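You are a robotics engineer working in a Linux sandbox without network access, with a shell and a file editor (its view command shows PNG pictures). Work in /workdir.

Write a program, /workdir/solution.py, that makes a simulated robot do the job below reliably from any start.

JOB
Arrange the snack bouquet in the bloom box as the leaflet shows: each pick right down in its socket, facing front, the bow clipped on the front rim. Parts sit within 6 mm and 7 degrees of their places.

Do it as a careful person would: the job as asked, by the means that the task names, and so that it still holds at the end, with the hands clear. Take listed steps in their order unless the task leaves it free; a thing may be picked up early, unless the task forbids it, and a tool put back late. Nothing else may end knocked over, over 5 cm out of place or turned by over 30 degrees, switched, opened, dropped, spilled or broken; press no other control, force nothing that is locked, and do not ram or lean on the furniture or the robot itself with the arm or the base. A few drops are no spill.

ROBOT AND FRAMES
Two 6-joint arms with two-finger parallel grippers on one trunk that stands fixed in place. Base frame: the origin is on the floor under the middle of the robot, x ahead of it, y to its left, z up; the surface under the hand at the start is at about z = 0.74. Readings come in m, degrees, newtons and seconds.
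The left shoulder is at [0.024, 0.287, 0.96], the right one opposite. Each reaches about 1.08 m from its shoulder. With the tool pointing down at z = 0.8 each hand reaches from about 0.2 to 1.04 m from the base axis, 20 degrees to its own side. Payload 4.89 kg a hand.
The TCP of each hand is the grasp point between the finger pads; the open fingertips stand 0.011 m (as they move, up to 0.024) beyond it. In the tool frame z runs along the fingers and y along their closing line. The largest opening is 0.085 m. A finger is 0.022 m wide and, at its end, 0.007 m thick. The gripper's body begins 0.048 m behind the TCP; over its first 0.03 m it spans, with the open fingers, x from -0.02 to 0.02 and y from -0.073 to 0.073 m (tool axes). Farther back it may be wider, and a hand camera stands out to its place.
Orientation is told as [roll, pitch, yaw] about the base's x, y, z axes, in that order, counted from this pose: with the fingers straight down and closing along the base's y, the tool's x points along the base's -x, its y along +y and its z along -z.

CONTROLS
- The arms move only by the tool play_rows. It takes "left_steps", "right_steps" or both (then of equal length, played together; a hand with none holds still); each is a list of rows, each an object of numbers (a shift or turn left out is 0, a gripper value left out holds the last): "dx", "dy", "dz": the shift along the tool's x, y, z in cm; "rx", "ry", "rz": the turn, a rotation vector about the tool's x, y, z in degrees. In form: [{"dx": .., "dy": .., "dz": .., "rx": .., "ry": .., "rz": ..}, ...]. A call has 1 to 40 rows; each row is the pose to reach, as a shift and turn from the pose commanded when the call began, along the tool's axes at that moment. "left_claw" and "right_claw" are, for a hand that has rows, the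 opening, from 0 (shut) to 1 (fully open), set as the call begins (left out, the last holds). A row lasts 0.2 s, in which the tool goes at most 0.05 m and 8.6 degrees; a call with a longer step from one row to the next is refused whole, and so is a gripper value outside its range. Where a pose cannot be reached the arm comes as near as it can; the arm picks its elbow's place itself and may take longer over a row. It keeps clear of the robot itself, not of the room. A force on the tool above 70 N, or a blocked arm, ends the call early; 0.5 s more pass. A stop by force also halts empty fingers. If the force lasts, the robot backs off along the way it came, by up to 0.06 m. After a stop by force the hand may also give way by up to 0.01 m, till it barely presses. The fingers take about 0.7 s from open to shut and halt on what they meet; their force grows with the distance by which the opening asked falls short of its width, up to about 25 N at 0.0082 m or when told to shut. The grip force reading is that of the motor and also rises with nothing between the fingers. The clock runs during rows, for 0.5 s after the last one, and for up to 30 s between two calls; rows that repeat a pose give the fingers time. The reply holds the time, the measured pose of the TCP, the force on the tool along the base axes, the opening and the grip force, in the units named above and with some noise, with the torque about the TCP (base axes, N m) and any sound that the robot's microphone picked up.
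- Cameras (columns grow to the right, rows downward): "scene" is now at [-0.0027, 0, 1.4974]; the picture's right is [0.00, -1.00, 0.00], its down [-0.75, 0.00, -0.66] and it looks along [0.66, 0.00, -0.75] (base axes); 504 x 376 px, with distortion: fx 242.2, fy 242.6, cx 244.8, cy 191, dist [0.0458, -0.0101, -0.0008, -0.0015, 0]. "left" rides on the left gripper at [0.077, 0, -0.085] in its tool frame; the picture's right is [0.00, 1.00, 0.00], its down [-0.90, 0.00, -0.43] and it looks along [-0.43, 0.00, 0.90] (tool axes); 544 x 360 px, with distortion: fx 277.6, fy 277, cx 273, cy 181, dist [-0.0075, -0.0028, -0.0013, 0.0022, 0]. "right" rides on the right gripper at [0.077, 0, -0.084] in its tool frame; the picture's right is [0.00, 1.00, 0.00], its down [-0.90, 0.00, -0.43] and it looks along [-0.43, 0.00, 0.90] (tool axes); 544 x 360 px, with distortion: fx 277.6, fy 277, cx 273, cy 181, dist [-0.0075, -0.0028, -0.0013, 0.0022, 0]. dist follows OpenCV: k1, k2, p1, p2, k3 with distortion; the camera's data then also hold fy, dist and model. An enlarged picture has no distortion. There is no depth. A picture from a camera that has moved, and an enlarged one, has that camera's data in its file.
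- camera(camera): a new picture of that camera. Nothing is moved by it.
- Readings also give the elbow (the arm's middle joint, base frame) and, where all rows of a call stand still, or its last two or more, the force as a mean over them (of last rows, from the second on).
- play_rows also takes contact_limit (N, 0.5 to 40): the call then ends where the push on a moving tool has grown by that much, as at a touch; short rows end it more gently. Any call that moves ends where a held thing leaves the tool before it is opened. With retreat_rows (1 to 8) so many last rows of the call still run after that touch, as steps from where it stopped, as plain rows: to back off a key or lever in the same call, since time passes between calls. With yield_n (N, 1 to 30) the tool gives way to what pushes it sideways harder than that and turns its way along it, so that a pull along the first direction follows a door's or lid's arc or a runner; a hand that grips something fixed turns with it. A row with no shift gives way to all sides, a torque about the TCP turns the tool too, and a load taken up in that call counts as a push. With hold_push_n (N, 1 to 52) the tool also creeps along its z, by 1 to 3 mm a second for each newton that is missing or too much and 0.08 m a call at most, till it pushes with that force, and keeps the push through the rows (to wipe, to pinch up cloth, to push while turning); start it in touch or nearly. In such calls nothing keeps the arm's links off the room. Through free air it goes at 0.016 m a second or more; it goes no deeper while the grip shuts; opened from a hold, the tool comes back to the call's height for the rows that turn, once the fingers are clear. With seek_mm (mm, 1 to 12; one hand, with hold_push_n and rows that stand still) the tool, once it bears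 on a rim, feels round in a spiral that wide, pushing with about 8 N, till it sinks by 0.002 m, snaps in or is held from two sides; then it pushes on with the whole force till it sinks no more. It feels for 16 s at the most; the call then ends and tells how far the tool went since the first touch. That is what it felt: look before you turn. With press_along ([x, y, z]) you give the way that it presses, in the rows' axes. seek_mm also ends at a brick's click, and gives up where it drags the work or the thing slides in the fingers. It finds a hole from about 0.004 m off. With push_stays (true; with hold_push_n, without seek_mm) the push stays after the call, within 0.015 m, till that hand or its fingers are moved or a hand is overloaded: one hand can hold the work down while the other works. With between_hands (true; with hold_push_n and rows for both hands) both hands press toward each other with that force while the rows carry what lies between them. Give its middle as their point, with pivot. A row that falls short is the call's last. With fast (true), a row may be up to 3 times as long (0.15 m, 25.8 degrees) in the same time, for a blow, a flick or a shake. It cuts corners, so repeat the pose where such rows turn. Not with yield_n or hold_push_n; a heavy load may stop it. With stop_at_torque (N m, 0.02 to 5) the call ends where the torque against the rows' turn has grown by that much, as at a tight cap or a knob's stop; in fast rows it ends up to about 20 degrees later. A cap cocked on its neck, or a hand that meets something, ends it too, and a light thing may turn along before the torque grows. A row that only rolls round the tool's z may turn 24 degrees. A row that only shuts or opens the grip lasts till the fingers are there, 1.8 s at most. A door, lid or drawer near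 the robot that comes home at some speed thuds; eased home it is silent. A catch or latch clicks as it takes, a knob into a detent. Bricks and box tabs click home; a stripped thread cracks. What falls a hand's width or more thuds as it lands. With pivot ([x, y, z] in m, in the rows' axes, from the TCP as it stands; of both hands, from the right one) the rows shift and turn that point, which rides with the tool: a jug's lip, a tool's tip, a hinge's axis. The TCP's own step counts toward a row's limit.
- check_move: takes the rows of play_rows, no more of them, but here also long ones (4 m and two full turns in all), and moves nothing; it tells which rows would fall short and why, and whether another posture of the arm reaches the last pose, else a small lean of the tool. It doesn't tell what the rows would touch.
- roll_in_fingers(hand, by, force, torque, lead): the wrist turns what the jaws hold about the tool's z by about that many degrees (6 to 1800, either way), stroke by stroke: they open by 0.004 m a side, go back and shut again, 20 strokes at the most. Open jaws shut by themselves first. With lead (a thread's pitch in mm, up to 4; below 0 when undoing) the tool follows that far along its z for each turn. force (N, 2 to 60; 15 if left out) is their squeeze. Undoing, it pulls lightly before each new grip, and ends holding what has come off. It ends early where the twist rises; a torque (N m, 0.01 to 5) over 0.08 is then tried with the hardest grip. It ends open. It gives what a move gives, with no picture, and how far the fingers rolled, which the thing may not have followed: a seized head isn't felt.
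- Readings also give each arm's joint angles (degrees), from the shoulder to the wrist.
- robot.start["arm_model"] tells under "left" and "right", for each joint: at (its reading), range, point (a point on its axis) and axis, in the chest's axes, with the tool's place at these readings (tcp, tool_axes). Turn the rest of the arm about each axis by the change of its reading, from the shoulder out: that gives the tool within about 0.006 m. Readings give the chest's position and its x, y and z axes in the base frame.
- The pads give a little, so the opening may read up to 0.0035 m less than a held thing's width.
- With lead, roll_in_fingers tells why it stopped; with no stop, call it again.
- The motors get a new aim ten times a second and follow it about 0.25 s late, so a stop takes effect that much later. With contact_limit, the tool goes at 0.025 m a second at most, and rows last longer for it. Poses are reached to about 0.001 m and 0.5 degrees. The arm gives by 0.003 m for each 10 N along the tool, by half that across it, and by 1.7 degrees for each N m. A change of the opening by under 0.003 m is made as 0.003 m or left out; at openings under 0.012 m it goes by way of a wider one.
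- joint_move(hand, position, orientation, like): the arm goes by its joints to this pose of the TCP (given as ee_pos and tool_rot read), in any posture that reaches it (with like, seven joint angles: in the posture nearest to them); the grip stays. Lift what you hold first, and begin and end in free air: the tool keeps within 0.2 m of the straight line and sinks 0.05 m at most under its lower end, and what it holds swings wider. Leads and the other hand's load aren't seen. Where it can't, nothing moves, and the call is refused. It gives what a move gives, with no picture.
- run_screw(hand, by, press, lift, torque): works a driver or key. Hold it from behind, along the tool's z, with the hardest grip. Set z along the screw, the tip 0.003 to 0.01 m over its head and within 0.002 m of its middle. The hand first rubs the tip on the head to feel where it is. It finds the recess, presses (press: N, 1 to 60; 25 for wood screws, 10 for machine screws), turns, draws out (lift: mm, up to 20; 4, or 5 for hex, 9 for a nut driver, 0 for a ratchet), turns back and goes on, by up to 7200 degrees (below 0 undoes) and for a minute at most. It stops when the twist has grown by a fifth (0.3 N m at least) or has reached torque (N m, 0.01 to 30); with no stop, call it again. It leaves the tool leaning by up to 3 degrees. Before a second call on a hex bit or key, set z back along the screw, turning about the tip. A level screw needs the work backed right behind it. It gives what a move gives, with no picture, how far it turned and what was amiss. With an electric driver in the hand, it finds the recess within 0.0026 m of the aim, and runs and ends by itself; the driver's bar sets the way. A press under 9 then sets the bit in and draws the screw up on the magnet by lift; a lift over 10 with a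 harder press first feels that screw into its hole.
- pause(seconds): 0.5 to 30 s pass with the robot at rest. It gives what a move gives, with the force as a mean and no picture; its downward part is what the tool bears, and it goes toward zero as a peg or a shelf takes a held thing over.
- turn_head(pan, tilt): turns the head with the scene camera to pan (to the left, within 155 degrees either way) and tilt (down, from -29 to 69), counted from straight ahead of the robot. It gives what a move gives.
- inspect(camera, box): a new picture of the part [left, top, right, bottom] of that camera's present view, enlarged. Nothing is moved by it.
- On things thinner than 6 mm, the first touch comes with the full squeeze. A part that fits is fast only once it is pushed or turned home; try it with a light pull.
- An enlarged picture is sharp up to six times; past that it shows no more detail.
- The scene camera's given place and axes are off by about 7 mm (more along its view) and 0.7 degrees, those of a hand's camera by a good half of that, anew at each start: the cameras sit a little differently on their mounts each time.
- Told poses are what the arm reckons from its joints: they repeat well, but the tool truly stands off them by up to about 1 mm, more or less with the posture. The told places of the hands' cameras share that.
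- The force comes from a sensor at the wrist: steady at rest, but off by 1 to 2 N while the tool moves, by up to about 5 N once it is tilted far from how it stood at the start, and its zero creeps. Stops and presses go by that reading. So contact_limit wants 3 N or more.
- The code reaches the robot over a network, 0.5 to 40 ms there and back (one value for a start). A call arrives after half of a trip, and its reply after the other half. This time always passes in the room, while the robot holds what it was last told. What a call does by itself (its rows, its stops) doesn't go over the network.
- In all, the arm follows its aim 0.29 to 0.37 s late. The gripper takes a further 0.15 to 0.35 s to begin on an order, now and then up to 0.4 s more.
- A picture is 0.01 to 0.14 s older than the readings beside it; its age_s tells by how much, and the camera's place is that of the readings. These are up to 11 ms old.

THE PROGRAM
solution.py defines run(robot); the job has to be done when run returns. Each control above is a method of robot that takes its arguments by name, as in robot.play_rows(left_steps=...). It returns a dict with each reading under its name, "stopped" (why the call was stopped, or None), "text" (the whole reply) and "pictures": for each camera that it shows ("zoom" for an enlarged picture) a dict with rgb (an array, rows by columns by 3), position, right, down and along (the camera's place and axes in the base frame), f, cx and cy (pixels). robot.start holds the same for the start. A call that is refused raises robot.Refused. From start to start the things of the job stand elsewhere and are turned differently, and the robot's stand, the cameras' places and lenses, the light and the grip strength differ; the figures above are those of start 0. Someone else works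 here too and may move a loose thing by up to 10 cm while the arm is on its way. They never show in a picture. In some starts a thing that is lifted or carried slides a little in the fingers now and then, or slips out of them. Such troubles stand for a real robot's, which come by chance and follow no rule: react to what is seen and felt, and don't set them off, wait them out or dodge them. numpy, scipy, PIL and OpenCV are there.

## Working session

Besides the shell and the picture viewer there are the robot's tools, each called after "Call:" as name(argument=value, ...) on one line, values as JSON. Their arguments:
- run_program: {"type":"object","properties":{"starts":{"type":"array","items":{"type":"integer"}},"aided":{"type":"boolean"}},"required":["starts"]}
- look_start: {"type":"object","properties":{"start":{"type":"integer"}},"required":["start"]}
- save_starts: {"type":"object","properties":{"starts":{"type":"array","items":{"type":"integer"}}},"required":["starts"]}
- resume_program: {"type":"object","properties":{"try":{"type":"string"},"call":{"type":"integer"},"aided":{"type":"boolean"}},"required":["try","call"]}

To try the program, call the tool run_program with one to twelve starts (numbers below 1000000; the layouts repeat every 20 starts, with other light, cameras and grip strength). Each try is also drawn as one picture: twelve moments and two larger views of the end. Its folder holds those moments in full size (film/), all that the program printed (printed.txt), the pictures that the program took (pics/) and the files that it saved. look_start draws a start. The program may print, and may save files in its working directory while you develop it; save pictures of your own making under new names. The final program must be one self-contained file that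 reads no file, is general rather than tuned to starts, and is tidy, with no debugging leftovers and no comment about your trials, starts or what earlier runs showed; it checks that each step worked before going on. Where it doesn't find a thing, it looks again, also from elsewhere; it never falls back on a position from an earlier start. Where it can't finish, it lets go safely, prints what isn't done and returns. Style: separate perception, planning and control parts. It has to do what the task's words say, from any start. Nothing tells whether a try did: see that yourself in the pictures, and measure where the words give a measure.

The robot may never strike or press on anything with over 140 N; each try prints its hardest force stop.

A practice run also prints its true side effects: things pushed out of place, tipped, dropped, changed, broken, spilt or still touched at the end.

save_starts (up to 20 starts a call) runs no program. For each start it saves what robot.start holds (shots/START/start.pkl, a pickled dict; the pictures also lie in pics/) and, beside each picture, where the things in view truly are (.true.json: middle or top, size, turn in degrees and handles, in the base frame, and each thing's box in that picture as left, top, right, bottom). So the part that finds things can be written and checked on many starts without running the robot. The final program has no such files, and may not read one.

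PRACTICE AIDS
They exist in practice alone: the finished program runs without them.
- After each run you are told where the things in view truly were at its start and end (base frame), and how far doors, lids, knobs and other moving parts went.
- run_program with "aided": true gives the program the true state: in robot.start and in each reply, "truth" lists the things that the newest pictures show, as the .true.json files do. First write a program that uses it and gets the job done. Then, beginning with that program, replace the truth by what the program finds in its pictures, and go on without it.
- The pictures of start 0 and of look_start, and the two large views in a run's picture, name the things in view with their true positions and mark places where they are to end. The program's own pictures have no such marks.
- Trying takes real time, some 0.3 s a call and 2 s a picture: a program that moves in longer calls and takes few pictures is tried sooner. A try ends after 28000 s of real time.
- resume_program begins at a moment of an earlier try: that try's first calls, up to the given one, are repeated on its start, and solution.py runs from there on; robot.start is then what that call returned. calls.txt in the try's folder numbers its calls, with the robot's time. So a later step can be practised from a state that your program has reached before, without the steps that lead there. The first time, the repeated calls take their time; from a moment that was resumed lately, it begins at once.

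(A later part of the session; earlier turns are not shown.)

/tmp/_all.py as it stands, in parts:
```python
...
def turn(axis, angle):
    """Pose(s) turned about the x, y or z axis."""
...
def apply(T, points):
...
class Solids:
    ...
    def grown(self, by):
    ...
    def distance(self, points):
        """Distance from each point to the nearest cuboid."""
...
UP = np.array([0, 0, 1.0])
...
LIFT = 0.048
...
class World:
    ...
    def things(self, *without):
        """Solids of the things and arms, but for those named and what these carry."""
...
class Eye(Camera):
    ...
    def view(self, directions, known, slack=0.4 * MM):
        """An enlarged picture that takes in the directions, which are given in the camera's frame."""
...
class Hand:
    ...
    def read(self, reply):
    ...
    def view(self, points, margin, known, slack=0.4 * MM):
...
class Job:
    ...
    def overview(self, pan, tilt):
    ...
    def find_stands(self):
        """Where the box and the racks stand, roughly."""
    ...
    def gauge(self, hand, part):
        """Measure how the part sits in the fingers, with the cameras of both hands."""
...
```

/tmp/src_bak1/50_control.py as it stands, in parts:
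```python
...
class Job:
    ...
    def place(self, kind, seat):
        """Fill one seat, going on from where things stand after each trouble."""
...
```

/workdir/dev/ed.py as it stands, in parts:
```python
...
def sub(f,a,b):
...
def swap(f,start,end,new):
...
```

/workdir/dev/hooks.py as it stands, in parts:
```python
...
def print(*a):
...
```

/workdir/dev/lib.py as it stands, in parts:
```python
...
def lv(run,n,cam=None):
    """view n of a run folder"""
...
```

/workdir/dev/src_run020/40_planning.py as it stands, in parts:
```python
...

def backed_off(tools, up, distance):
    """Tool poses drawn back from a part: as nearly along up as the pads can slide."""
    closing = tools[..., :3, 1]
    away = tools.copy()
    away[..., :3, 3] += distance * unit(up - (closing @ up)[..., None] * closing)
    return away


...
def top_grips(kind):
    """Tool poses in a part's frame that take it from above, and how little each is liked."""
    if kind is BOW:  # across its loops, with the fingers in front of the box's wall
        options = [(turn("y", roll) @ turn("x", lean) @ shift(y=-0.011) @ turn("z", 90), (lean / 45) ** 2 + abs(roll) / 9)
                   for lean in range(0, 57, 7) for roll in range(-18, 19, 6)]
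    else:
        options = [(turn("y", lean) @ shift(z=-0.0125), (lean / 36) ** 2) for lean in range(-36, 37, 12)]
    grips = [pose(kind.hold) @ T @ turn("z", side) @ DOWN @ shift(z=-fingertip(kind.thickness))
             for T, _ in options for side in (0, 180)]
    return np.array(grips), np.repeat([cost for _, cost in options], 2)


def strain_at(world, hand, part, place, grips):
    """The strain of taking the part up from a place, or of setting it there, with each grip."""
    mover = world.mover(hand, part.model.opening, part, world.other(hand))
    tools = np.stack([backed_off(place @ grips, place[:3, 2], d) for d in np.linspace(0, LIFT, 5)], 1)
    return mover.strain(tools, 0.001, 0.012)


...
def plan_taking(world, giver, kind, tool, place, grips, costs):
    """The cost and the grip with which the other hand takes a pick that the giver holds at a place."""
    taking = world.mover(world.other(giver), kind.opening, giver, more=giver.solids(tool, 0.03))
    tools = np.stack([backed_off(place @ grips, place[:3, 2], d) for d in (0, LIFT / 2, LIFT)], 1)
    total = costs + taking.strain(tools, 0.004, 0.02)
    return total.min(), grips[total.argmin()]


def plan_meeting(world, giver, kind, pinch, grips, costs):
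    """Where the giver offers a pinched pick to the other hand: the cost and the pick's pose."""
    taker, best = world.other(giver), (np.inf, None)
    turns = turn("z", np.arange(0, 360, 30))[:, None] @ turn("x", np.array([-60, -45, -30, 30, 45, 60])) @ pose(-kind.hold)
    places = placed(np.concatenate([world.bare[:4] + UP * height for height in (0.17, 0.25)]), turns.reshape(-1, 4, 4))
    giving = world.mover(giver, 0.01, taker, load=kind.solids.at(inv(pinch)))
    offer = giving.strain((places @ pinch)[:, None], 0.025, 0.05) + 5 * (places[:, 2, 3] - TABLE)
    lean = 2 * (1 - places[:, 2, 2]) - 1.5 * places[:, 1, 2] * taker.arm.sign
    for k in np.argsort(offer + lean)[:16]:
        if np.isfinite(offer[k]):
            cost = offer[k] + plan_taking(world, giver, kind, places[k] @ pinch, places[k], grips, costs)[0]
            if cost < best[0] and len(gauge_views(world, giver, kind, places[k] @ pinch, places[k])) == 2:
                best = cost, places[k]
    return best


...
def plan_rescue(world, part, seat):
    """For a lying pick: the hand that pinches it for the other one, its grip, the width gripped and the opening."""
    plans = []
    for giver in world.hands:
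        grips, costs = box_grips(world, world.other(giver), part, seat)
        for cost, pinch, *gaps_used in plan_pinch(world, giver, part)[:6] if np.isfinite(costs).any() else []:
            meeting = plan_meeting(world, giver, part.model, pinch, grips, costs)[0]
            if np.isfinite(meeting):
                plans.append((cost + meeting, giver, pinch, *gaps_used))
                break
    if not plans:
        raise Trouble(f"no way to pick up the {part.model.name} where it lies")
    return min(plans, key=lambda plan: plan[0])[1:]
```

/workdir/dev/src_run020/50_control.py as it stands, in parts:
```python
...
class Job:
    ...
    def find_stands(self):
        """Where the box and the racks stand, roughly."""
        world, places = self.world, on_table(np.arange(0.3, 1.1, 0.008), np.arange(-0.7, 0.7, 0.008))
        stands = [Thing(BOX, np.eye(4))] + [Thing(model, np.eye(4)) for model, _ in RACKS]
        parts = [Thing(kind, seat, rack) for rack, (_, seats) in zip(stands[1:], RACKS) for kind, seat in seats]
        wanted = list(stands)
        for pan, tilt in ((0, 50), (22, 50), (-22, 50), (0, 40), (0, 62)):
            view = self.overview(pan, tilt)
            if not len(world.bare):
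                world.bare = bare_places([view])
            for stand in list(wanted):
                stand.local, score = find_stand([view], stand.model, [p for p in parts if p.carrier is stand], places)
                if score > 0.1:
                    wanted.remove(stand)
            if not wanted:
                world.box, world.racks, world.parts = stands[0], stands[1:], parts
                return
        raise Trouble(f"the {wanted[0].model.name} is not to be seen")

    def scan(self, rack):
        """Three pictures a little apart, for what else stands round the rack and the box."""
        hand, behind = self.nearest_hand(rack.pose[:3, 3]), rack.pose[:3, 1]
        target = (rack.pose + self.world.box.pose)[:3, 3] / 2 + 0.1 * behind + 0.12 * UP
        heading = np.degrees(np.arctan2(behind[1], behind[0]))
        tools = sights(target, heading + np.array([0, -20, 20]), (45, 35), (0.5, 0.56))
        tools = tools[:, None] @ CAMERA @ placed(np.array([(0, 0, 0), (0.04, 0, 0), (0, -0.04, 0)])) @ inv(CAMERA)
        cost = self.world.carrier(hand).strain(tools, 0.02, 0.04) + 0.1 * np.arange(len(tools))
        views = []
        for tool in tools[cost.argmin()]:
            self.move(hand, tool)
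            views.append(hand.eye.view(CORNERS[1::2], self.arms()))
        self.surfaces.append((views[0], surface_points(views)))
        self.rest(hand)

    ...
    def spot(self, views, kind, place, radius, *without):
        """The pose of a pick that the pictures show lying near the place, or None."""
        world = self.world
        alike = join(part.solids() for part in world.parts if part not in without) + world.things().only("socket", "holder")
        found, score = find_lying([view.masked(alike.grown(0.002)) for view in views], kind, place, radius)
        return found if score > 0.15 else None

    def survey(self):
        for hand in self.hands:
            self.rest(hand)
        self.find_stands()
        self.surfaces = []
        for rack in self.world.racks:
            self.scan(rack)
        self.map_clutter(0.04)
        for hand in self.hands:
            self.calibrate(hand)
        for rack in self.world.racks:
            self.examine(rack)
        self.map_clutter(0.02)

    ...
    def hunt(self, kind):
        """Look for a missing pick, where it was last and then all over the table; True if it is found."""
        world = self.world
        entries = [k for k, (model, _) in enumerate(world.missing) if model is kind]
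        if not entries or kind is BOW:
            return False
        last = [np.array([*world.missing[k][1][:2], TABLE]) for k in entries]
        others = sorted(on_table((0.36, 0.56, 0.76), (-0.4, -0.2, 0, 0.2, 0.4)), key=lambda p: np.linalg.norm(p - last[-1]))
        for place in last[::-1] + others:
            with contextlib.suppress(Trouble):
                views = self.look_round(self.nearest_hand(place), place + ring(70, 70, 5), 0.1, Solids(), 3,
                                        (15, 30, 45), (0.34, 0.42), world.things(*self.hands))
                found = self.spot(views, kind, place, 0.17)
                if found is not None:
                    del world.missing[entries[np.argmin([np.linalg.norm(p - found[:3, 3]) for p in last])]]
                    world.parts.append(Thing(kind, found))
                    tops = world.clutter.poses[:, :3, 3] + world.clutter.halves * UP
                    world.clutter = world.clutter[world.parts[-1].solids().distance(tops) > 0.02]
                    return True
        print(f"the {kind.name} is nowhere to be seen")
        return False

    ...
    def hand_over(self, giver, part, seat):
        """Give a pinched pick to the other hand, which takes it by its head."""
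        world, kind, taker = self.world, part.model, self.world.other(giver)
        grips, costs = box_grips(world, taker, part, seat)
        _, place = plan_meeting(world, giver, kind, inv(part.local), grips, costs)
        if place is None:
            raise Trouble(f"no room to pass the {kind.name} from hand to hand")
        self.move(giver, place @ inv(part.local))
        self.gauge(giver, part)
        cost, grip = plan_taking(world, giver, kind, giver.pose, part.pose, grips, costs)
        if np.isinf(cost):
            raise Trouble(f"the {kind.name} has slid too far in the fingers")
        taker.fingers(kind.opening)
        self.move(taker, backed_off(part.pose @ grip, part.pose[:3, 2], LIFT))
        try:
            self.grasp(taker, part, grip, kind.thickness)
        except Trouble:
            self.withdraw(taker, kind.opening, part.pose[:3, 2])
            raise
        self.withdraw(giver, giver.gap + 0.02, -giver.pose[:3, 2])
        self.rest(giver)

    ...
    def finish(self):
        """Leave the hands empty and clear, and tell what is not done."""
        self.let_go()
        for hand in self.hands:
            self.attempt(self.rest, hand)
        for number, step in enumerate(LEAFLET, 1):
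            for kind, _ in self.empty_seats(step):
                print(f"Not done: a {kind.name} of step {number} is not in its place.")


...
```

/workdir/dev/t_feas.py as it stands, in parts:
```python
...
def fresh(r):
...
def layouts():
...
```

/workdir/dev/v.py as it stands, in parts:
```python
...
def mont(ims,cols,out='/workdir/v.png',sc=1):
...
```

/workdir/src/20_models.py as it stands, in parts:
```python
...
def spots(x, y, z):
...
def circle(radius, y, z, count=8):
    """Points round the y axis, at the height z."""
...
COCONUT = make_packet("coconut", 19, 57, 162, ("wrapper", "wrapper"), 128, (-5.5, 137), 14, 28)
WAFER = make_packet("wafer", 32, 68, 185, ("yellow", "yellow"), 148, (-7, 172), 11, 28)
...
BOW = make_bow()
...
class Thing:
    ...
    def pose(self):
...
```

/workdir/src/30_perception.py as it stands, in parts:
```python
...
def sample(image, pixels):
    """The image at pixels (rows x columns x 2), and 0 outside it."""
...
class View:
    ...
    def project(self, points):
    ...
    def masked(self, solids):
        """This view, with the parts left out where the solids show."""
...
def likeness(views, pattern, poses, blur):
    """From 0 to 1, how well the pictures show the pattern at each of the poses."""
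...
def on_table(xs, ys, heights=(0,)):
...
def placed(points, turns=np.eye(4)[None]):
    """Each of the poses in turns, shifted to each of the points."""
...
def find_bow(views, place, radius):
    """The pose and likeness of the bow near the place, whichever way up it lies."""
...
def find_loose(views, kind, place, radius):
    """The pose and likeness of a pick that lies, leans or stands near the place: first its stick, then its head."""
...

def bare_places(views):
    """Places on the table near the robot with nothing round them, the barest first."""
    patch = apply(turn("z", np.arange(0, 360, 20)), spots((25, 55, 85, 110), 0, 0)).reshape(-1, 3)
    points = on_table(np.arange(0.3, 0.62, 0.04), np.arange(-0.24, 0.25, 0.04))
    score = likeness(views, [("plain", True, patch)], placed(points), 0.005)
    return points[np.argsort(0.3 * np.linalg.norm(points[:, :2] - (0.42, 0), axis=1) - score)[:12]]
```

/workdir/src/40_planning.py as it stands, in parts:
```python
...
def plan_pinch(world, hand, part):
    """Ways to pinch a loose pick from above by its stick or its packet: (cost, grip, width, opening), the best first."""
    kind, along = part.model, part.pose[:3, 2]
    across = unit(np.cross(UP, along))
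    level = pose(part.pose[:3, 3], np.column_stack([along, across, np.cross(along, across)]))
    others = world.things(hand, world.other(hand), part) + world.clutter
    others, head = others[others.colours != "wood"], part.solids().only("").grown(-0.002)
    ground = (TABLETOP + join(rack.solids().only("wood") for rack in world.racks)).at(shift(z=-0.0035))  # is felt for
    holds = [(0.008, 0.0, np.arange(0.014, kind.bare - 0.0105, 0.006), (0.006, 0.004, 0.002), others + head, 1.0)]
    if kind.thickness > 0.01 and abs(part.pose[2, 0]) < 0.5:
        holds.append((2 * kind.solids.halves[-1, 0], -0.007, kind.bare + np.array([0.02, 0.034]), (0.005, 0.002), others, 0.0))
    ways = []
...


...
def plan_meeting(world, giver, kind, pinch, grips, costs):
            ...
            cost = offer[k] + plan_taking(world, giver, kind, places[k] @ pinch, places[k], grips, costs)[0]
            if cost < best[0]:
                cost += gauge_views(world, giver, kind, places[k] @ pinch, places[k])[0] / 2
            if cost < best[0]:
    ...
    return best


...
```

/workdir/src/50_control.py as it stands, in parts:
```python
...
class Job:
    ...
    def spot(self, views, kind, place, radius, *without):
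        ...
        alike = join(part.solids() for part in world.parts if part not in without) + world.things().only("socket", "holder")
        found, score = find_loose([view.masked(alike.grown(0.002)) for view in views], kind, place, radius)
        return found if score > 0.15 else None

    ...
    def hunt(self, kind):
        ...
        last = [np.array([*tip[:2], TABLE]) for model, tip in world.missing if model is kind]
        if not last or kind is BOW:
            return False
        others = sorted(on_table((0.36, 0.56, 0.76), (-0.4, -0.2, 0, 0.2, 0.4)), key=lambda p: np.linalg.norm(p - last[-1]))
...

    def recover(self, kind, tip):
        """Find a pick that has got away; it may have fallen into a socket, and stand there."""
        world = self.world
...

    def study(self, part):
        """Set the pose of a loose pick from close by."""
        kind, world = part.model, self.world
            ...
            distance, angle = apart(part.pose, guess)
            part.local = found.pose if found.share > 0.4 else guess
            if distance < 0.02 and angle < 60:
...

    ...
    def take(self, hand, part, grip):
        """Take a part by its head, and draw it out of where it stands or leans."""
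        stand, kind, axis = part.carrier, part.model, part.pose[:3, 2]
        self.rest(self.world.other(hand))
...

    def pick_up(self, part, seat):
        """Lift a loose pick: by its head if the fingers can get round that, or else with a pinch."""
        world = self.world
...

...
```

```bash
cd /workdir && for f in hooks inject main_bow main_try lib ed t_bow t_held t_feas t_plan sl.sh mkres; do echo "#### $f"; cat dev/$f.py 2>/dev/null || cat dev/$f; done; ls; ls runs 2>/dev/null | tail -5
```

```text
#### hooks


# ---------------- development hooks (not part of the final program) ----------------
import pickle, time, traceback, zlib
np.set_printoptions(precision=2, suppress=True, linewidth=170)
LOG = {'n': 0, 'truth': None, 'depth': 0, 't': 0, 'views': [], 'moves': []}
def _yaw(T): return np.degrees(np.arctan2(T[1, 0], T[0, 0]))
_logf = open('log.txt', 'w'); _print = print
def print(*a):
    _print(*a, file=_logf, flush=True)
    if a and str(a[0]).startswith('END'): _print(*a)
def _p(*a): print('%5.0f c%d' % (LOG['t'], LOG.get('calls', 0)), ' ' * LOG['depth'], *a)
class Spy:
    def __init__(s, r): s.r = r; s.start = r.start; LOG['truth'] = r.start.get('truth'); s.calls = 0
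    def __getattr__(s, name):
        f = getattr(s.r, name)
        if name == 'Refused': return f
        def g(**k):
            o = f(**k); s.calls += 1; LOG['calls'] = s.calls; LOG['t'] = o.get('time', LOG['t']); LOG['last'] = o
            if o.get('truth'): LOG['truth'] = o['truth']
            if o.get('stopped') and 'as much as was' not in o['stopped']: _p('STOP', o['stopped'][:250])
            for key in o:
                if 'sound' in key or 'heard' in key: _p('SOUND', o[key])
            return o
        return g
_view_init = View.__init__
def _vi(s, picture, camera, known, slack=0.4 * MM):
    _view_init(s, picture, camera, known, slack); LOG['n'] += 1; s.id = LOG['n']
    d = {k: v for k, v in picture.items() if k != 'rgb'}; d['png'] = cv2.imencode('.png', picture['rgb'])[1].tobytes()
    pickle.dump(dict(pic=d, cam=camera.name, mount=camera.mount, casts=list(camera.casts), known=(known.poses.astype('f4'), known.halves.astype('f4'), known.colours), slack=slack, truth=LOG['truth'], t=LOG['t'],
                     hands={h.side: (h.pose, h.gap) for h in JOB.hands}, world=_world()), open('v%03d.pk' % s.id, 'wb'))
View.__init__ = _vi
def _name(c): return None if c is None else c.side if isinstance(c, Hand) else c.model.name
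def _world():
    W = JOB.world
    return dict(things=[(t.model.name, t.local, _name(t.carrier), t.home, t.pinched) for t in [W.box] + W.racks + W.parts if t], bare=W.bare, missing=[(k.name, p) for k, p in W.missing])
def _short(x):
    if isinstance(x, (Thing,)): return x.model.name
    if isinstance(x, Model): return x.name
    if isinstance(x, Hand): return x.side
    if isinstance(x, list) and x and isinstance(x[0], View): return 'v%d-%d' % (x[0].id, x[-1].id)
    if isinstance(x, Fit): return 'Fit(%s %.1f sh %.2f n %d%s)' % (x.pose[:3, 3] * 1000, _yaw(x.pose), x.share, x.count, ' mount %s' % (untwist(x.mount) * 1000) if abs(untwist(x.mount)).max() > 0 else '')
    if isinstance(x, np.ndarray) and x.shape == (4, 4): return '<%s %.0f>' % ((x[:3, 3] * 1000).round(0), _yaw(x))
    if isinstance(x, (float, np.floating)): return '%.3f' % x
    if isinstance(x, bool): return str(x)
    if isinstance(x, tuple): return '(' + ' '.join(filter(None, map(_short, x))) + ')'
    return ''
def _wrap(f, nest):
    def g(*a, **k):
        head = f.__name__ + ' ' + ' '.join(filter(None, (_short(x) for x in a if not isinstance(x, (np.ndarray, float, tuple)))))
        if nest: _p(head); LOG['depth'] += 1
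        t = time.process_time()
        try: r = f(*a, **k)
        except Exception as e:
            _p('EXC in', f.__name__, type(e).__name__, str(e)[:150])
            if not isinstance(e, Trouble) and not hasattr(e, 'seen'): e.seen = 1; traceback.print_exc(file=_logf)
            raise
        finally: LOG['depth'] -= nest
        if not nest: _p(head, '->', _short(r), '[%.0fs]' % (time.process_time() - t) if time.process_time() - t > 3 else '')
        return r
    g.__name__ = f.__name__
    return g
for _n in 'fit find_stand find_loose find_standing find_held plan_rescue plan_press presence'.split(): globals()[_n] = _wrap(globals()[_n], 0)
for _n in [n for n, f in vars(Job).items() if callable(f) and n not in ('__init__', 'move', 'rest', 'arms', 'nearest_hand', 'look_round', 'overview', 'locate', 'map_clutter', 'watch', 'grasp', 'search_for', 'spot', 'count', 'held', 'empty_seats', 'fetch', 'arrange', 'survey', 'attempt', 'hover', 'let_go', 'work_on', 'withdraw', 'push_in', 'clip_on', 'persist', 'complete', 'go_after', 'regain')]: setattr(Job, _n, _wrap(getattr(Job, _n), 1))
_job_init = Job.__init__
def _ji(s, robot):
    global JOB
    JOB = s; _job_init(s, robot)
Job.__init__ = _ji
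_route = Mover.route
def _r(s, a, b, slope, *more):
    t = time.process_time(); r = _route(s, a, b, slope, *more); t = time.process_time() - t
    if r is None or t > 2 or len(r) > 4: _p('route', None if r is None else len(r), slope, '%.1fs' % t, s.room(np.nan_to_num(s.arm.joints(np.array([a, b]))), .03) * 1000)
    return r
Mover.route = _r
def _dump():
    c = JOB.world.clutter; pickle.dump(dict(world=_world(), clutter=(c.poses, c.halves), mounts={h.side: h.eye.mount for h in JOB.hands}), open('end.pk', 'wb'))
_feel = Hand.feel
def _f(s, tool, step, force=TOUCH):
    r = _feel(s, tool, step, force)
    if r: _p('touch, left', untwist(inv(s.pose) @ tool)[:3] * 1000, 'F', LOG['last'][s.side + '_contact_force'], 'gap', s.gap)
    return r
Hand.feel = _f
_fingers = Hand.fingers
def _fi(s, gap):
    _fingers(s, gap)
    if gap == 0: _p('closed', s.side, s.gap * 1000, LOG['last'][s.side + '_finger_force'], LOG['last'][s.side + '_contact_force'])
Hand.fingers = _fi
_gauge = Job.gauge
def _g(s, hand, part):
    before = part.local; _gauge(s, hand, part); d = untwist(inv(before) @ part.local)
    _p('gauge moved', d[:3] * 1000, np.degrees(d[3:]), 'gap', hand.gap * 1000)
Job.gauge = _g
_force = Hand.force
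def _fo(s):
    r = _force(s); _p('force', r); return r
Hand.force = _fo
_survey = Job.survey
def _s(s): _survey(s); _dump()
Job.survey = _s
_run = run
#### inject
# practice only: let held parts fall at random moments, to exercise the recovery
INJ = dict(p=0.0, left=None, rng=None, kinds=None, n=0)
_grasp = Job.grasp
def _gr(s, hand, part, grip, width, pinched=False):
    _grasp(s, hand, part, grip, width, pinched); r = INJ['rng']; INJ['left'] = None
    fresh = not pinched and not getattr(s, 'passing', 0)
    if r.random() < (INJ['kinds'] or {}).get(part.model.name, INJ['p']) * (1 if fresh else 0.2) and INJ['n'] > 0:
        INJ['left'] = r.choice([r.uniform(0.01, 0.25), r.uniform(0.1, 0.8)])
Job.grasp = _gr
_swing = Hand.swing
def _sw(s, q, pace):
    if INJ['left'] is not None and JOB.world.load(s):
        a = s.arm.joints(s.pose); d = np.linalg.norm(np.diff(s.arm.tool(np.linspace(a, q, 20))[:, :3, 3], axis=0), axis=1).sum()
        if d > INJ['left']:
            _swing(s, a + (q - a) * INJ['left'] / d, pace); INJ['left'] = None; INJ['n'] -= 1; part = JOB.world.load(s)[0]
            INJ['kinds'] = {k: v for k, v in (INJ['kinds'] or {}).items() if k != part.model.name}
            _p('DROP', part.model.name, _short(part.pose)); s.fingers(s.gap + 0.012); raise Trouble('injected drop')
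        INJ['left'] -= d
    _swing(s, q, pace)
Hand.swing = _sw
def seed(robot): INJ['rng'] = np.random.default_rng(zlib.crc32(robot.start['pictures']['scene']['rgb'].tobytes()))
#### main_bow
# practice only: let held parts fall at random moments, to exercise the recovery
INJ = dict(p=0.0, left=None, rng=None, kinds=None, n=0)
_grasp = Job.grasp
def _gr(s, hand, part, grip, width, pinched=False):
    _grasp(s, hand, part, grip, width, pinched); r = INJ['rng']; INJ['left'] = None
    fresh = not pinched and not getattr(s, 'passing', 0)
    if r.random() < (INJ['kinds'] or {}).get(part.model.name, INJ['p']) * (1 if fresh else 0.2) and INJ['n'] > 0:
        INJ['left'] = r.choice([r.uniform(0.01, 0.25), r.uniform(0.1, 0.8)])
Job.grasp = _gr
_swing = Hand.swing
def _sw(s, q, pace):
    if INJ['left'] is not None and JOB.world.load(s):
        a = s.arm.joints(s.pose); d = np.linalg.norm(np.diff(s.arm.tool(np.linspace(a, q, 20))[:, :3, 3], axis=0), axis=1).sum()
        if d > INJ['left']:
            _swing(s, a + (q - a) * INJ['left'] / d, pace); INJ['left'] = None; INJ['n'] -= 1; part = JOB.world.load(s)[0]
            INJ['kinds'] = {k: v for k, v in (INJ['kinds'] or {}).items() if k != part.model.name}
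            _p('DROP', part.model.name, _short(part.pose)); s.fingers(s.gap + 0.012); raise Trouble('injected drop')
        INJ['left'] -= d
    _swing(s, q, pace)
Hand.swing = _sw
def seed(robot): INJ['rng'] = np.random.default_rng(zlib.crc32(robot.start['pictures']['scene']['rgb'].tobytes()))
def run(robot):
    seed(robot); job = Job(Spy(robot)); t0 = time.process_time(); W = job.world
    try:
        job.survey(); drop = INJ['rng'].random() < 0.7; INJ.update(n=1, kinds={'bow': float(drop)})
        kind, seat = LEAFLET[-1][0]
        for k in range(3):
            if not W.waiting(BOW) or job.attempt(job.fill, kind, seat, 0) is None: break
        if W.missing:
            job.overview(0, 50); c = np.array([t['centre'] for t in LOG['truth'] if 'bow' in t['name']] + [W.missing[0][1]])[0]; _p('bow at', c)
            job.look_round(job.nearest_hand(c), c + ring(70, 70, 5), 0.1, Solids(), 3, (15, 30, 45), (0.34, 0.42), W.things(*job.hands))
            c = np.array([t['centre'] for t in LOG['truth'] if 'bow' in t['name']] + [c])[0]
            job.look_round(job.nearest_hand(c), c + ring(25, 25, 0), 0.03, Solids(), 5, (20, 35, 50, 60), (0.24, 0.3, 0.36), W.things(*job.hands))
        else: job.audit(LEAFLET[-1])
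        job.finish()
    except Exception: traceback.print_exc(file=_logf)
    _dump(); print('END', [p.model.name for p in W.parts if p.home], 'cpu', time.process_time() - t0)
#### main_try
def run(robot):
    t0 = time.process_time()
    try: _run(Spy(robot))
    except Exception: traceback.print_exc(file=_logf); _print('CRASH')
    _dump()
    print('END', [k.name for st in LEAFLET for k, _ in JOB.empty_seats(st)], 'cpu %.0f' % (time.process_time() - t0))
#### lib
import glob,pickle,time,sys
_src=''.join(open(f).read() for f in sorted(glob.glob('/workdir/src/*.py')))
open('/tmp/_all.py','w').write(_src)
exec(compile(_src,'/tmp/_all.py','exec'))
np.set_printoptions(precision=2,suppress=True,linewidth=170)
def rpy(p,r): return pose(p,Rotation.from_euler('xyz',r,degrees=True).as_matrix())@DOWN
def ld(f,cam=None,known=None):
    p=pickle.load(open(f,'rb'));k=Solids() if known is None else known
    if 'ee' in p:k=k+gripper(p['gap']).grown(.001).at(rpy(p['ee'],p['rot']))
    v=View(p,cam or Camera(),k);v.raw=p;return v
def draw(v,solids,T=np.eye(4),im=None,sc=2,col=(255,255,0),step=1.5*MM):
    if im is None:im=cv2.resize(np.clip(v.image*180,0,255).astype(np.uint8)[:,:,::-1],None,fx=sc,fy=sc,interpolation=cv2.INTER_CUBIC)
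    s=solids.at(T);s=Solids(s.poses,s.halves,np.where(s.colours=='','x',s.colours))
    P,_,_=outline(s,edge_points(s,step),Solids(),v.pose[:3,3]);P=P[apply(inv(v.pose),P)[:,2]>.01]
    for u in (v.project(P)+.5)*sc-.5:cv2.circle(im,(int(round(u[0])),int(round(u[1]))),0 if sc<2 else 1,col,-1)
    return im
def mont(ims,cols,out='/workdir/v.png',sc=1,rot=True):
    ims=[i[::-1,::-1] if rot else i for i in ims]
    h=max(i.shape[0] for i in ims);w=max(i.shape[1] for i in ims)
    ims=[cv2.copyMakeBorder(np.ascontiguousarray(i),0,h-i.shape[0],0,w-i.shape[1],0) for i in ims]
    while len(ims)%cols: ims.append(np.zeros_like(ims[0]))
    m=np.vstack([np.hstack(ims[i:i+cols]) for i in range(0,len(ims),cols)])
    if sc!=1:m=cv2.resize(m,None,fx=sc,fy=sc,interpolation=cv2.INTER_CUBIC if sc>1 else cv2.INTER_AREA)
    cv2.imwrite(out,m)
def yaw(T): return np.degrees(np.arctan2(T[1,0],T[0,0]))
def tbox(truth):
    t=[t for t in truth if t['name']=='bloom box'][0];return shift(*t['centre'][:2],TABLE)@turn('z',t['yaw'])
def track(truth,i):
    if i==0:t=[t for t in truth if t['name']=='greeting pick'][0];return shift(*t['centre'][:2],TABLE)@turn('z',t['yaw'])@shift(-.048,-.03)
    w=[t for t in truth if t['name']=='wafer pick'];return shift(*np.mean([t['centre'][:2] for t in w],0),TABLE)@turn('z',w[0]['yaw'])@shift(0,.039)
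_CAMS={}
def lv(run,n,cam=None):
    """view n of a run folder"""
    d=pickle.load(open(f'{rdir(run)}/v{n:03d}.pk','rb'));p=dict(d['pic']);p['rgb']=cv2.imdecode(np.frombuffer(p['png'],np.uint8),1)
    c=cam or Camera()
    if cam is None: c.mount=d['mount']
    c.casts=list(d['casts'][:-1]);v=View(p,c,Solids(*d['known']),d['slack']);v.raw=d;v.id=n;return v
def rdir(run): return run if '/' in str(run) else sorted(glob.glob(f'/workdir/runs/{run}*'))[0]
def groups(views,pattern,T,blur): return [(n,w,round(float(likeness(views,[(n,w,p)],T[None],blur)[0]),2)) for n,w,p in pattern]
KINDS={k.name:k for k in (PINK_DAISY,WHITE_DAISY,OWL,GREETING,COCONUT,WAFER,MONEY,BOW,BOX,RACKS[0][0],RACKS[1][0])}
class H:
    def __init__(s,side,p=None,gap=.085):
        s.side=side;s.arm=Arm(side);s.gap=gap;s.trail=[];s.home=shift(.4,.62*s.arm.sign,1.12)@DOWN;s.pose=s.home if p is None else p
    solids=Hand.solids
def world_of(w,hands=None,clutter=None):
    W=World([H(k,*(hands[k] if hands else ())) for k in ('left','right')]);by={h.side:h for h in W.hands};by[None]=None
    for n,T,c,*fl in w['things']:
        t=Thing(KINDS[n],T,by[c]);t.home,t.pinched=fl or (c=='bloom box',c in('left','right') and n!='bow' and abs(T[1,0])>.7)
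        if t.home: t.local=min((s for st in LEAFLET for k,s in st),key=lambda s:apart(s,T)[0])
        if n=='bloom box':W.box=by[n]=t
        elif 'rack' in n:W.racks.append(t);by[n]=t
        else:W.parts.append(t)
    W.bare=w['bare'];W.missing=[(KINDS[n],p) for n,p in w['missing']]
    W.clutter=Solids() if clutter is None else Solids(*clutter,['']*len(clutter[1]))
    return W
def endw(run):
    e=pickle.load(open(rdir(run)+'/end.pk','rb'));return world_of(e['world'],None,e['clutter'])
def resid(v,solids,T,im=None,sc=2,reach=3,step=3*MM):
    """draws matched edge points: green <1px, yellow else, red none; returns im, list"""
    if im is None:im=cv2.resize(np.clip(v.image*180,0,255).astype(np.uint8)[:,:,::-1],None,fx=sc,fy=sc,interpolation=cv2.INTER_CUBIC)
    cam=inv(T)@v.pose;P,A,C=outline(solids,edge_points(solids,step),v.known.at(inv(T)),cam[:3,3]);L=apply(inv(cam),P);u=v.pixels(L)
    k=((u>6)&(u<np.array(v.hue.shape[::-1])-7)).all(1);P,A,C,L,u=P[k],A[k],C[k],L[k],u[k]
    if not len(P): return im,(P,C,np.zeros(0))
    n,o=match_edges(v,L,A@cam[:3,:3],C,reach)
    for p,oo in zip((u+.5)*sc-.5,o):cv2.circle(im,(int(round(p[0])),int(round(p[1]))),1,(0,0,255) if np.isnan(oo) else (0,255,0) if abs(oo)<1 else (0,255,255) if oo>0 else (255,100,0),-1)
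    return im,(P,C,o*L[:,2]/v.f*1000)
def crop(im,v,P,sc=2,m=10):
    u=v.project(P)*sc;a=np.clip(u.min(0)-m,0,None).astype(int);b=(u.max(0)+m).astype(int);return im[a[1]:b[1],a[0]:b[0]]
import re
def at_line(run,line,after=False):
    """world at the last view before a log line (or the first after it)"""
    L=open(rdir(run)+'/log.txt').read().split('\n');t=int(re.match(r' *(\d+)',[l for l in L[:line] if re.match(r' *\d+ c',l)][-1])[1])
    fs=sorted(glob.glob(rdir(run)+'/v*.pk'));lo,hi=0,len(fs)-1
    while lo<hi:
        m=(lo+hi+1)//2
        if pickle.load(open(fs[m],'rb'))['t']<=t+.5: lo=m
        else: hi=m-1
    d=pickle.load(open(fs[lo+after],'rb'));e=pickle.load(open(rdir(run)+'/end.pk','rb'));W=world_of(d['world'],d['hands'],e['clutter']);W.truth=d['truth'];W.n=lo+after+1
    return W
def blockers(W,hand,tool,gap,*without,load=Solids(),lim=.003):
    q=hand.arm.joints(tool[None])
    if not hand.arm.allows(q)[0]: return 'reach %s'%q[0].round()
    items=[(t.model.name+('@'+(t.carrier.model.name[:5] if isinstance(t.carrier,Thing) else 'hand') if t.carrier else ''),t.solids()) for t in [W.box]+W.racks+W.parts if t not in without and t.carrier not in without]+[('clutter',W.clutter),('table',TABLETOP),('trunk',TRUNK)]
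    r=[(n,Mover(hand.arm,gripper(gap)+load,s).room(q,.02)[0]) for n,s in items if len(s)]
    return ' '.join('%s:%.0f'%(n,x*1000) for n,x in r if x<lim)
#### ed
G,M,P,L,C=['/workdir/src/%s.py'%n for n in('10_geometry','20_models','30_perception','40_planning','50_control')]
H='/workdir/dev/hooks.py'
def sub(f,a,b):
    s=open(f).read();assert s.count(a)==1,(f,s.count(a),a);open(f,'w').write(s.replace(a,b))
def swap(f,start,end,new):
    s=open(f).read();a=s.index(start);b=s.index(end,a+1) if end else len(s);open(f,'w').write(s[:a]+new+s[b:])
#### t_bow
exec(open('/workdir/dev/lib.py').read())
ims=[]
for s in (11,2,3,34,5,7,8,9):
    r=f'/workdir/runs/024_start{s}';n=len(glob.glob(r+'/v*.pk'))
    for ks,rad in (((n-7,n-6,n-5),.17),((n-4,n-2,n),.08),((n-3,n-2,n-1),.08)):
        V=[lv(r,k) for k in ks];c=[t for v in V for t in v.raw['truth'] if 'bow' in t['name']][0];C=np.array(c['centre'])
        t=time.time();T,sc=find_bow(V,C+(.02,-.01,0),rad);t=time.time()-t
        S=Solids(BOW.solids.poses,BOW.solids.halves,['clip']*len(BOW.solids));F=fit(V,S,T,spread_of(.003,(6,4,4)),.003,step=MM)
        def rep(T): return '%s yaw %4.0f tilt %3.0f up %d'%(((apply(inv(T),C))*1000).round(1),(yaw(T)-c['yaw']+180)%360-180,np.degrees(np.arccos(T[2,2]))-c['tilt'],T[2,1]<0)
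        print(s,'%.2f %.0fs'%(sc,t),rep(T),'| %.2f'%F.share,rep(F.pose),flush=True)
    for v in V[:2]:
        im=draw(v,BOW.solids,F.pose,col=(0,255,255),sc=3);im=crop(im,v,C+CORNERS*.026,sc=3,m=0);ims.append(cv2.resize(im,(300,300*im.shape[0]//im.shape[1]),interpolation=cv2.INTER_AREA))
mont(ims,4)
#### t_held
exec(open('/workdir/dev/lib.py').read())
_s=search
def search(*a,**k):
    global SC
    r=_s(*a,**k);SC=r[1];return r
G=pickle.load(open('/workdir/dev/gauges.pk','rb'))
for g in G[int(sys.argv[1])::int(sys.argv[2])]:
    V=[lv(g['run'],n) for n in range(g['a'],g['b']+1)];d=V[-1].raw;W=world_of(d['world'],d['hands']);h=[h for h in W.hands if h.side==g['side']][0];p=W.load(h)[0]
    t=time.time();T=find_held(V,p,h.pose,h.gap);t=time.time()-t
    tag='%s %d %s ok=%d pin=%d sh=%.2f'%(g['run'][-2:],g['a'],g['kind'],g['ok'],p.pinched,g['share'])
    tag+=" sc=%.2f"%SC
    if T is None: print(tag,'NONE');continue
    e=untwist(inv(h.pose@g['after'])@T);C=p.model.solids.corners();mid=apply(T,(C.min(0)+C.max(0))/2)
    tr=[np.linalg.norm(mid-x['centre']) for v in V for x in v.raw['truth'] or [] if x['name'].startswith(g['kind'].replace('bow','clip-on'))]
    if abs(e[:2]).max()>.0006 or abs(e[2])>.002 or abs(e[3:]).max()>.04 or p.pinched: print(tag,e[:3]*1000,np.degrees(e[3:]),'true %.1f'%(1000*min(tr,default=9)),'%.0fs'%t,flush=True)
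#### t_feas
"""feasibility of all fetches in leaflet order on recorded layouts"""
exec(open('/workdir/dev/lib.py').read())
def fresh(r):
    e=pickle.load(open(r+'/end.pk','rb'));d=pickle.load(open(sorted(glob.glob(r+'/v*.pk'))[25],'rb'));W=world_of(d['world'],None,e['clutter'])
    W.parts=[Thing(k,p,R) for R,(_,pl) in zip(W.racks,RACKS) for k,p in pl];return W
def layouts():
    o={}
    for r in sorted(glob.glob('/workdir/runs/0*')):
        if glob.glob(r+'/end.pk') and len(glob.glob(r+'/v*.pk'))>26 and int(r[14:17]) not in (12,13,14,17,18,21,22,23): o[int(r.split('start')[1])%20]=r
    return dict(sorted(o.items()))
if __name__=='__main__':
  for s,r in layouts().items():
    try: W=fresh(r)
    except Exception as e: print(s,r,e);continue
    out=[];t=time.time()
    for step in LEAFLET:
        for kind,seat in (ordered(W,step) if 'ordered' in globals() else step):
            c,h,g,p=min(((*plan_fetch(W,p,seat),p) for p in W.waiting(kind)),key=lambda x:x[0]);out.append('%s%3.1f'%(h.side[0],c) if np.isfinite(c) else 'XXXX')
            p.carrier,p.local,p.home=W.box,seat,True
    print('%2d'%s,' '.join(out),round(time.time()-t,1))
#### t_plan
"""station + gauge views + press on recorded states"""
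exec(open('/workdir/dev/lib.py').read())
G=pickle.load(open('/workdir/dev/gauges.pk','rb'))
for g in G[int(sys.argv[1])::int(sys.argv[2])]:
    if not g['ok']: continue
    d=pickle.load(open(f"{g['run']}/v{g['b']:03d}.pk",'rb'));e=pickle.load(open(g['run']+'/end.pk','rb'));W=world_of(d['world'],d['hands'],e['clutter']);h=[h for h in W.hands if h.side==g['side']][0];p=W.load(h)[0]
    if p.pinched: continue
    o=W.other(h);o.pose=o.home
    seat=[s for st in LEAFLET for k,s in st if k is p.model and not any(q.local is s for q in W.parts)][0]
    t=time.time();T=plan_station(W,h,p,W.box.pose@seat@p.model.way_in[0]@inv(p.local));t=time.time()-t;h.pose=T
    c,tools=gauge_views(W,h,p.model,T,p.pose);rays=[unit(apply(inv(p.pose),(x@CAMERA)[:3,3])-p.model.foot.mean(0)) for x in tools]
    rs=[]
    for x in tools:
        t1=time.time();r=plan_route(W,o,x,[(0.15,120),(0.1,300)]);rs.append((None if r is None else len(r),round(time.time()-t1,1)));o.pose=x
    o.pose=o.home;t2=time.time();L=plan_laying(W,h,p);lay=L@p.local
    print(g['run'][-2:],g['a'],p.model.name[:7],'%.1fs c%.1f'%(t,c),'h%.0f'%((p.pose[2,3]-TABLE)*1000),*rays,rs,'lay tilt %.0f %.1fs'%(np.degrees(np.arccos(lay[2,2])),time.time()-t2),flush=True)
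#### sl.sh
#!/bin/bash
# short log
d=$(ls -d /workdir/runs/$1* | head -1)
grep -v ' fit v\|route [0-9]\|set_in [lr]\|gauge [lr]\|closed\| take [lr]\|EXC in\|touch, left' $d/log.txt | cut -c1-${2:-150}
#### mkres
"""mkres.py RUN VIEW main : builds solution.py with the world of that view embedded; main has go(job)"""
import sys,pickle,base64,glob,subprocess
run,view,main=sys.argv[1:4]
d=sorted(glob.glob(f'/workdir/runs/{run}*'))[0]
v=pickle.load(open(f'{d}/v{int(view):03d}.pk','rb'));e=pickle.load(open(d+'/end.pk','rb'))
blob=base64.b64encode(pickle.dumps(dict(world=v['world'],clutter=e['clutter'],mounts=e['mounts']))).decode()
open('/workdir/dev/_res.py','w').write(f'''
import base64
_S = pickle.loads(base64.b64decode("{blob}"))
KINDS = {{k.name: k for k in (PINK_DAISY, WHITE_DAISY, OWL, GREETING, COCONUT, WAFER, MONEY, BOW, BOX, RACKS[0][0], RACKS[1][0])}}
def run(robot):
    spy = Spy(robot); spy.start = dict(robot.pause(seconds=0.5)); spy.start['pictures'] = {{}}
    for n in ('scene', 'left', 'right'): spy.start['pictures'][n] = list(robot.camera(camera=n)['pictures'].values())[0]
    job = Job(spy); W = job.world; by = {{h.side: h for h in W.hands}}; by[None] = None
    for n, T, c, *fl in _S['world']['things']:
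        fl = fl or (c == 'bloom box', False)
        if fl[0]: T = min((s for st in LEAFLET for k, s in st), key=lambda s: apart(s, T)[0])
        t = Thing(KINDS[n], T, by[c]); t.home, t.pinched = fl
        if n == 'bloom box': W.box = by[n] = t
        elif 'rack' in n: W.racks.append(t); by[n] = t
        else: W.parts.append(t)
    W.bare = _S['world']['bare']; W.missing = [(KINDS[n], p) for n, p in _S['world']['missing']]
    W.clutter = Solids(*_S['clutter'], [''] * len(_S['clutter'][1]))
    for h in W.hands: h.eye.mount = _S['mounts'][h.side]; h.held_gap = h.gap
    try: go(job)
    except Exception: traceback.print_exc(file=_logf)
    _dump(); print('END')
'''+open(f'/workdir/dev/{main}.py').read())
subprocess.run(['/workdir/build.sh','_res'])
build.sh
dev
m0.png
m1.png
pics
runs
shots
solution.py
src
start0
tab.py
v.png
v2.png
024_start36
024_start5
024_start7
024_start8
024_start9
```

```bash
cd /workdir && cat > /tmp/e1.py <<'EOF'
import sys; sys.path.insert(0,'/workdir/dev')
from ed import *
sub(C,'''        """The pose of a pick that the pictures show lying near the place, or None."""''','''        """The pose of a part that the pictures show lying near the place, or None."""''')
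sub(C,'''        found, score = find_loose([view.masked(alike.grown(0.002)) for view in views], kind, place, radius)
''','''        views = [view.masked(alike.grown(0.002)) for view in views]
        found, score = find_bow(views, place, radius) if kind is BOW else find_loose(views, kind, place, radius)
''')
sub(C,'''        if not last or kind is BOW:
''','''        if not last:
''')
sub(C,'Look for a missing pick,','Look for a missing part,')
sub(C,'Find a pick that has got away; it may have','Find a part that has got away; a pick may have')
sub(C,'Set the pose of a loose pick from','Set the pose of a loose part from')
sub(C,'found.pose if found.share > 0.4 else guess','found.pose if found.share > 0.4 and kind is not BOW else guess')
sub(C,'stand, kind, axis = part.carrier, part.model, part.pose[:3, 2]','stand, kind, axis = part.carrier, part.model, way_out(part.model, part.pose)')
sub(C,'Lift a loose pick:','Lift a loose part:')
sub(C,'Give a pinched pick to','Give a pinched part to')
sub(C,'''        self.gauge(giver, part)
''','''        if kind is not BOW:
            self.gauge(giver, part)
''')
sub(C,'''print(f"Not done: a {kind.name} of step {number} is not in its place.")''','''print(f"Not done: in step {number}, one {kind.name} is not in its place.")''')
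sub(L,'''def backed_off(''','''def way_out(kind, place):
    """The direction in which a part is taken up from a place."""
    return UP if kind is BOW else place[:3, 2]


def backed_off(''')
sub(L,'backed_off(place @ grips, place[:3, 2], d) for d in np.linspace(0, LIFT, 5)','backed_off(place @ grips, way_out(part.model, place), d) for d in np.linspace(0, LIFT, 5)')
sub(L,'''    """Ways to pinch a loose pick from above by its stick or its packet: (cost, grip, width, opening), the best first."""''','''    """Ways to pinch a loose part from above by its stick, packet or clip: (cost, grip, width, opening), the best first."""''')
sub(L,'''    holds = [(0.008, 0.0, np.arange(0.014, kind.bare - 0.0105, 0.006), (0.006, 0.004, 0.002), others + head, 1.0)]
    if kind.thickness > 0.01 and abs(part.pose[2, 0]) < 0.5:
''','''    if kind is BOW:
        holds = [(0.018, 0.0, (-0.008, -0.012), (0.004, 0.002), others + head, 0.0)]
    else:
        holds = [(0.008, 0.0, np.arange(0.014, kind.bare - 0.0105, 0.006), (0.006, 0.004, 0.002), others + head, 1.0)]
    if kind in (COCONUT, WAFER) and abs(part.pose[2, 0]) < 0.5:
''')
sub(L,'''            if cost < best[0]:
                cost += gauge_views''','''            if cost < best[0] and kind is not BOW:
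                cost += gauge_views''')
sub(L,'takes a pick that the giver holds','takes a part that the giver holds')
sub(L,'offers a pinched pick','offers a pinched part')
sub(L,'For a lying pick:','For a lying part:')
sub(H,"'fit find_stand find_loose ","'fit find_stand find_bow find_loose ")
EOF
python3 /tmp/e1.py && cat > dev/t_scene.py <<'EOF'
exec(open('/workdir/dev/t_feas.py').read().split("if __name__")[0])
ims=[]
for s,r in list(layouts().items())[:20:2]:
    v=lv(r,1);W=fresh(r)
    xs,ys=np.arange(1.1,0.1,-.004),np.arange(.75,-.75,-.004)
    P=on_table(xs,ys).reshape(len(xs),len(ys),3);im=np.ascontiguousarray(np.clip(sample(v.image,v.project(P))*180,0,255).astype(np.uint8)[:,:,::-1])
    for i,p in enumerate(W.bare): cv2.circle(im,(int((.75-p[1])/.004),int((1.1-p[0])/.004)),2,(0,0,255) if i<4 else (255,0,0),-1)
    cv2.putText(im,str(s),(5,20),0,.7,(0,255,0),2);ims.append(im)
mont(ims,4,rot=False)
print(list(layouts()))
EOF
python3 dev/t_scene.py
```

```text
[0, 1, 2, 3, 5, 7, 8, 9, 11, 12, 14, 15, 16]
```

View /workdir/v.png

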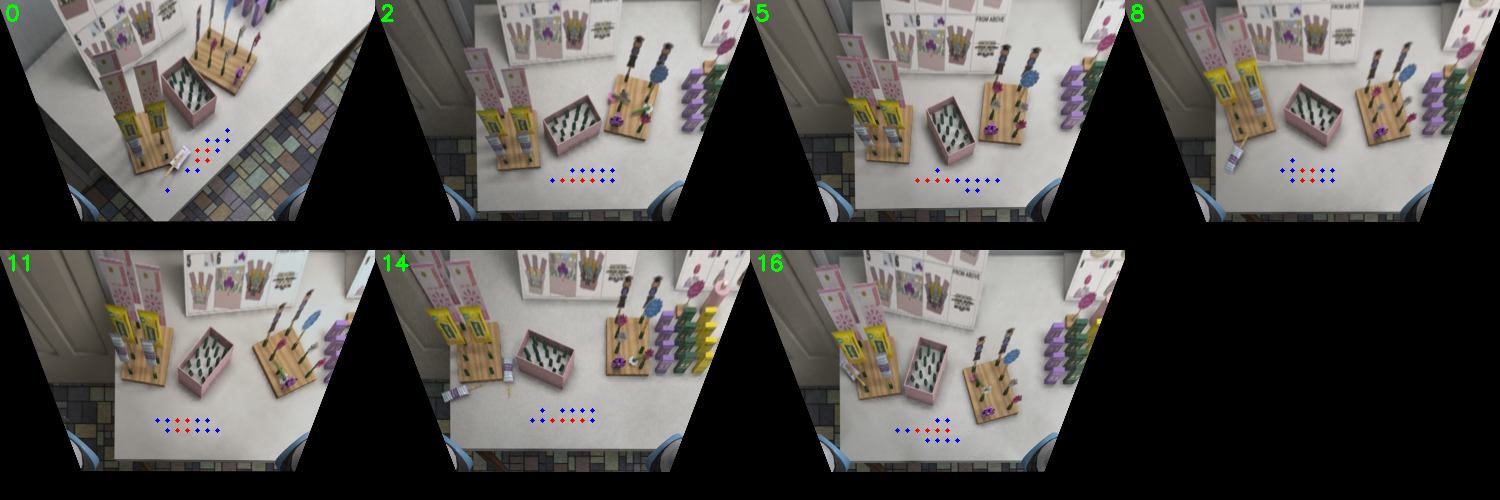

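```bash
cd /workdir && cat > /tmp/e2.py <<'EOF'
import sys; sys.path.insert(0,'/workdir/dev')
from ed import *
swap(P,'def bare_places(',None,'''def bare_places(view, stands):
    """Places on the table near the robot that are bare and far from its edges, the best first."""
    def rings(*radii):
        return apply(turn("z", np.arange(0, 360, 15)), spots(radii, 0, 0)).reshape(-1, 3)

    points, wide = on_table(np.arange(0.3, 0.7, 0.035), np.arange(-0.28, 0.29, 0.035)), rings(100, 130, 160, 190)
    points = points[stands.distance(points) > 0.06]
    score = (likeness([view], [("plain", True, rings(20, 45, 70)), ("edge", False, rings(20, 45, 70))], placed(points), 0.005)
             * likeness([view.masked(stands.grown(0.01))], [("plain", True, wide), ("edge", False, wide)], placed(points), 0.005))
    return points[np.argsort(0.3 * np.linalg.norm(points[:, :2] - (0.42, 0), axis=1) - score)[:12]]
''')
sub(C,'''            if not len(world.bare):
                world.bare = bare_places([view])
''','')
sub(C,'''        self.find_stands()
''','''        self.find_stands()
        self.find_room()
''')
sub(C,'''    def scan(self, rack):''','''    def find_room(self):
        self.world.bare = bare_places(self.overview(0, 60), self.world.things(*self.hands))

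    def scan(self, rack):''')
EOF
python3 /tmp/e2.py && sed -i 's/for i,p in enumerate(W.bare)/for i,p in enumerate(bare_places(v,W.things(*W.hands)))/; s/\[:20:2\]/[:12]/' dev/t_scene.py && python3 dev/t_scene.py
```

```text
[0, 1, 2, 3, 5, 7, 8, 9, 11, 12, 14, 15, 16]
```

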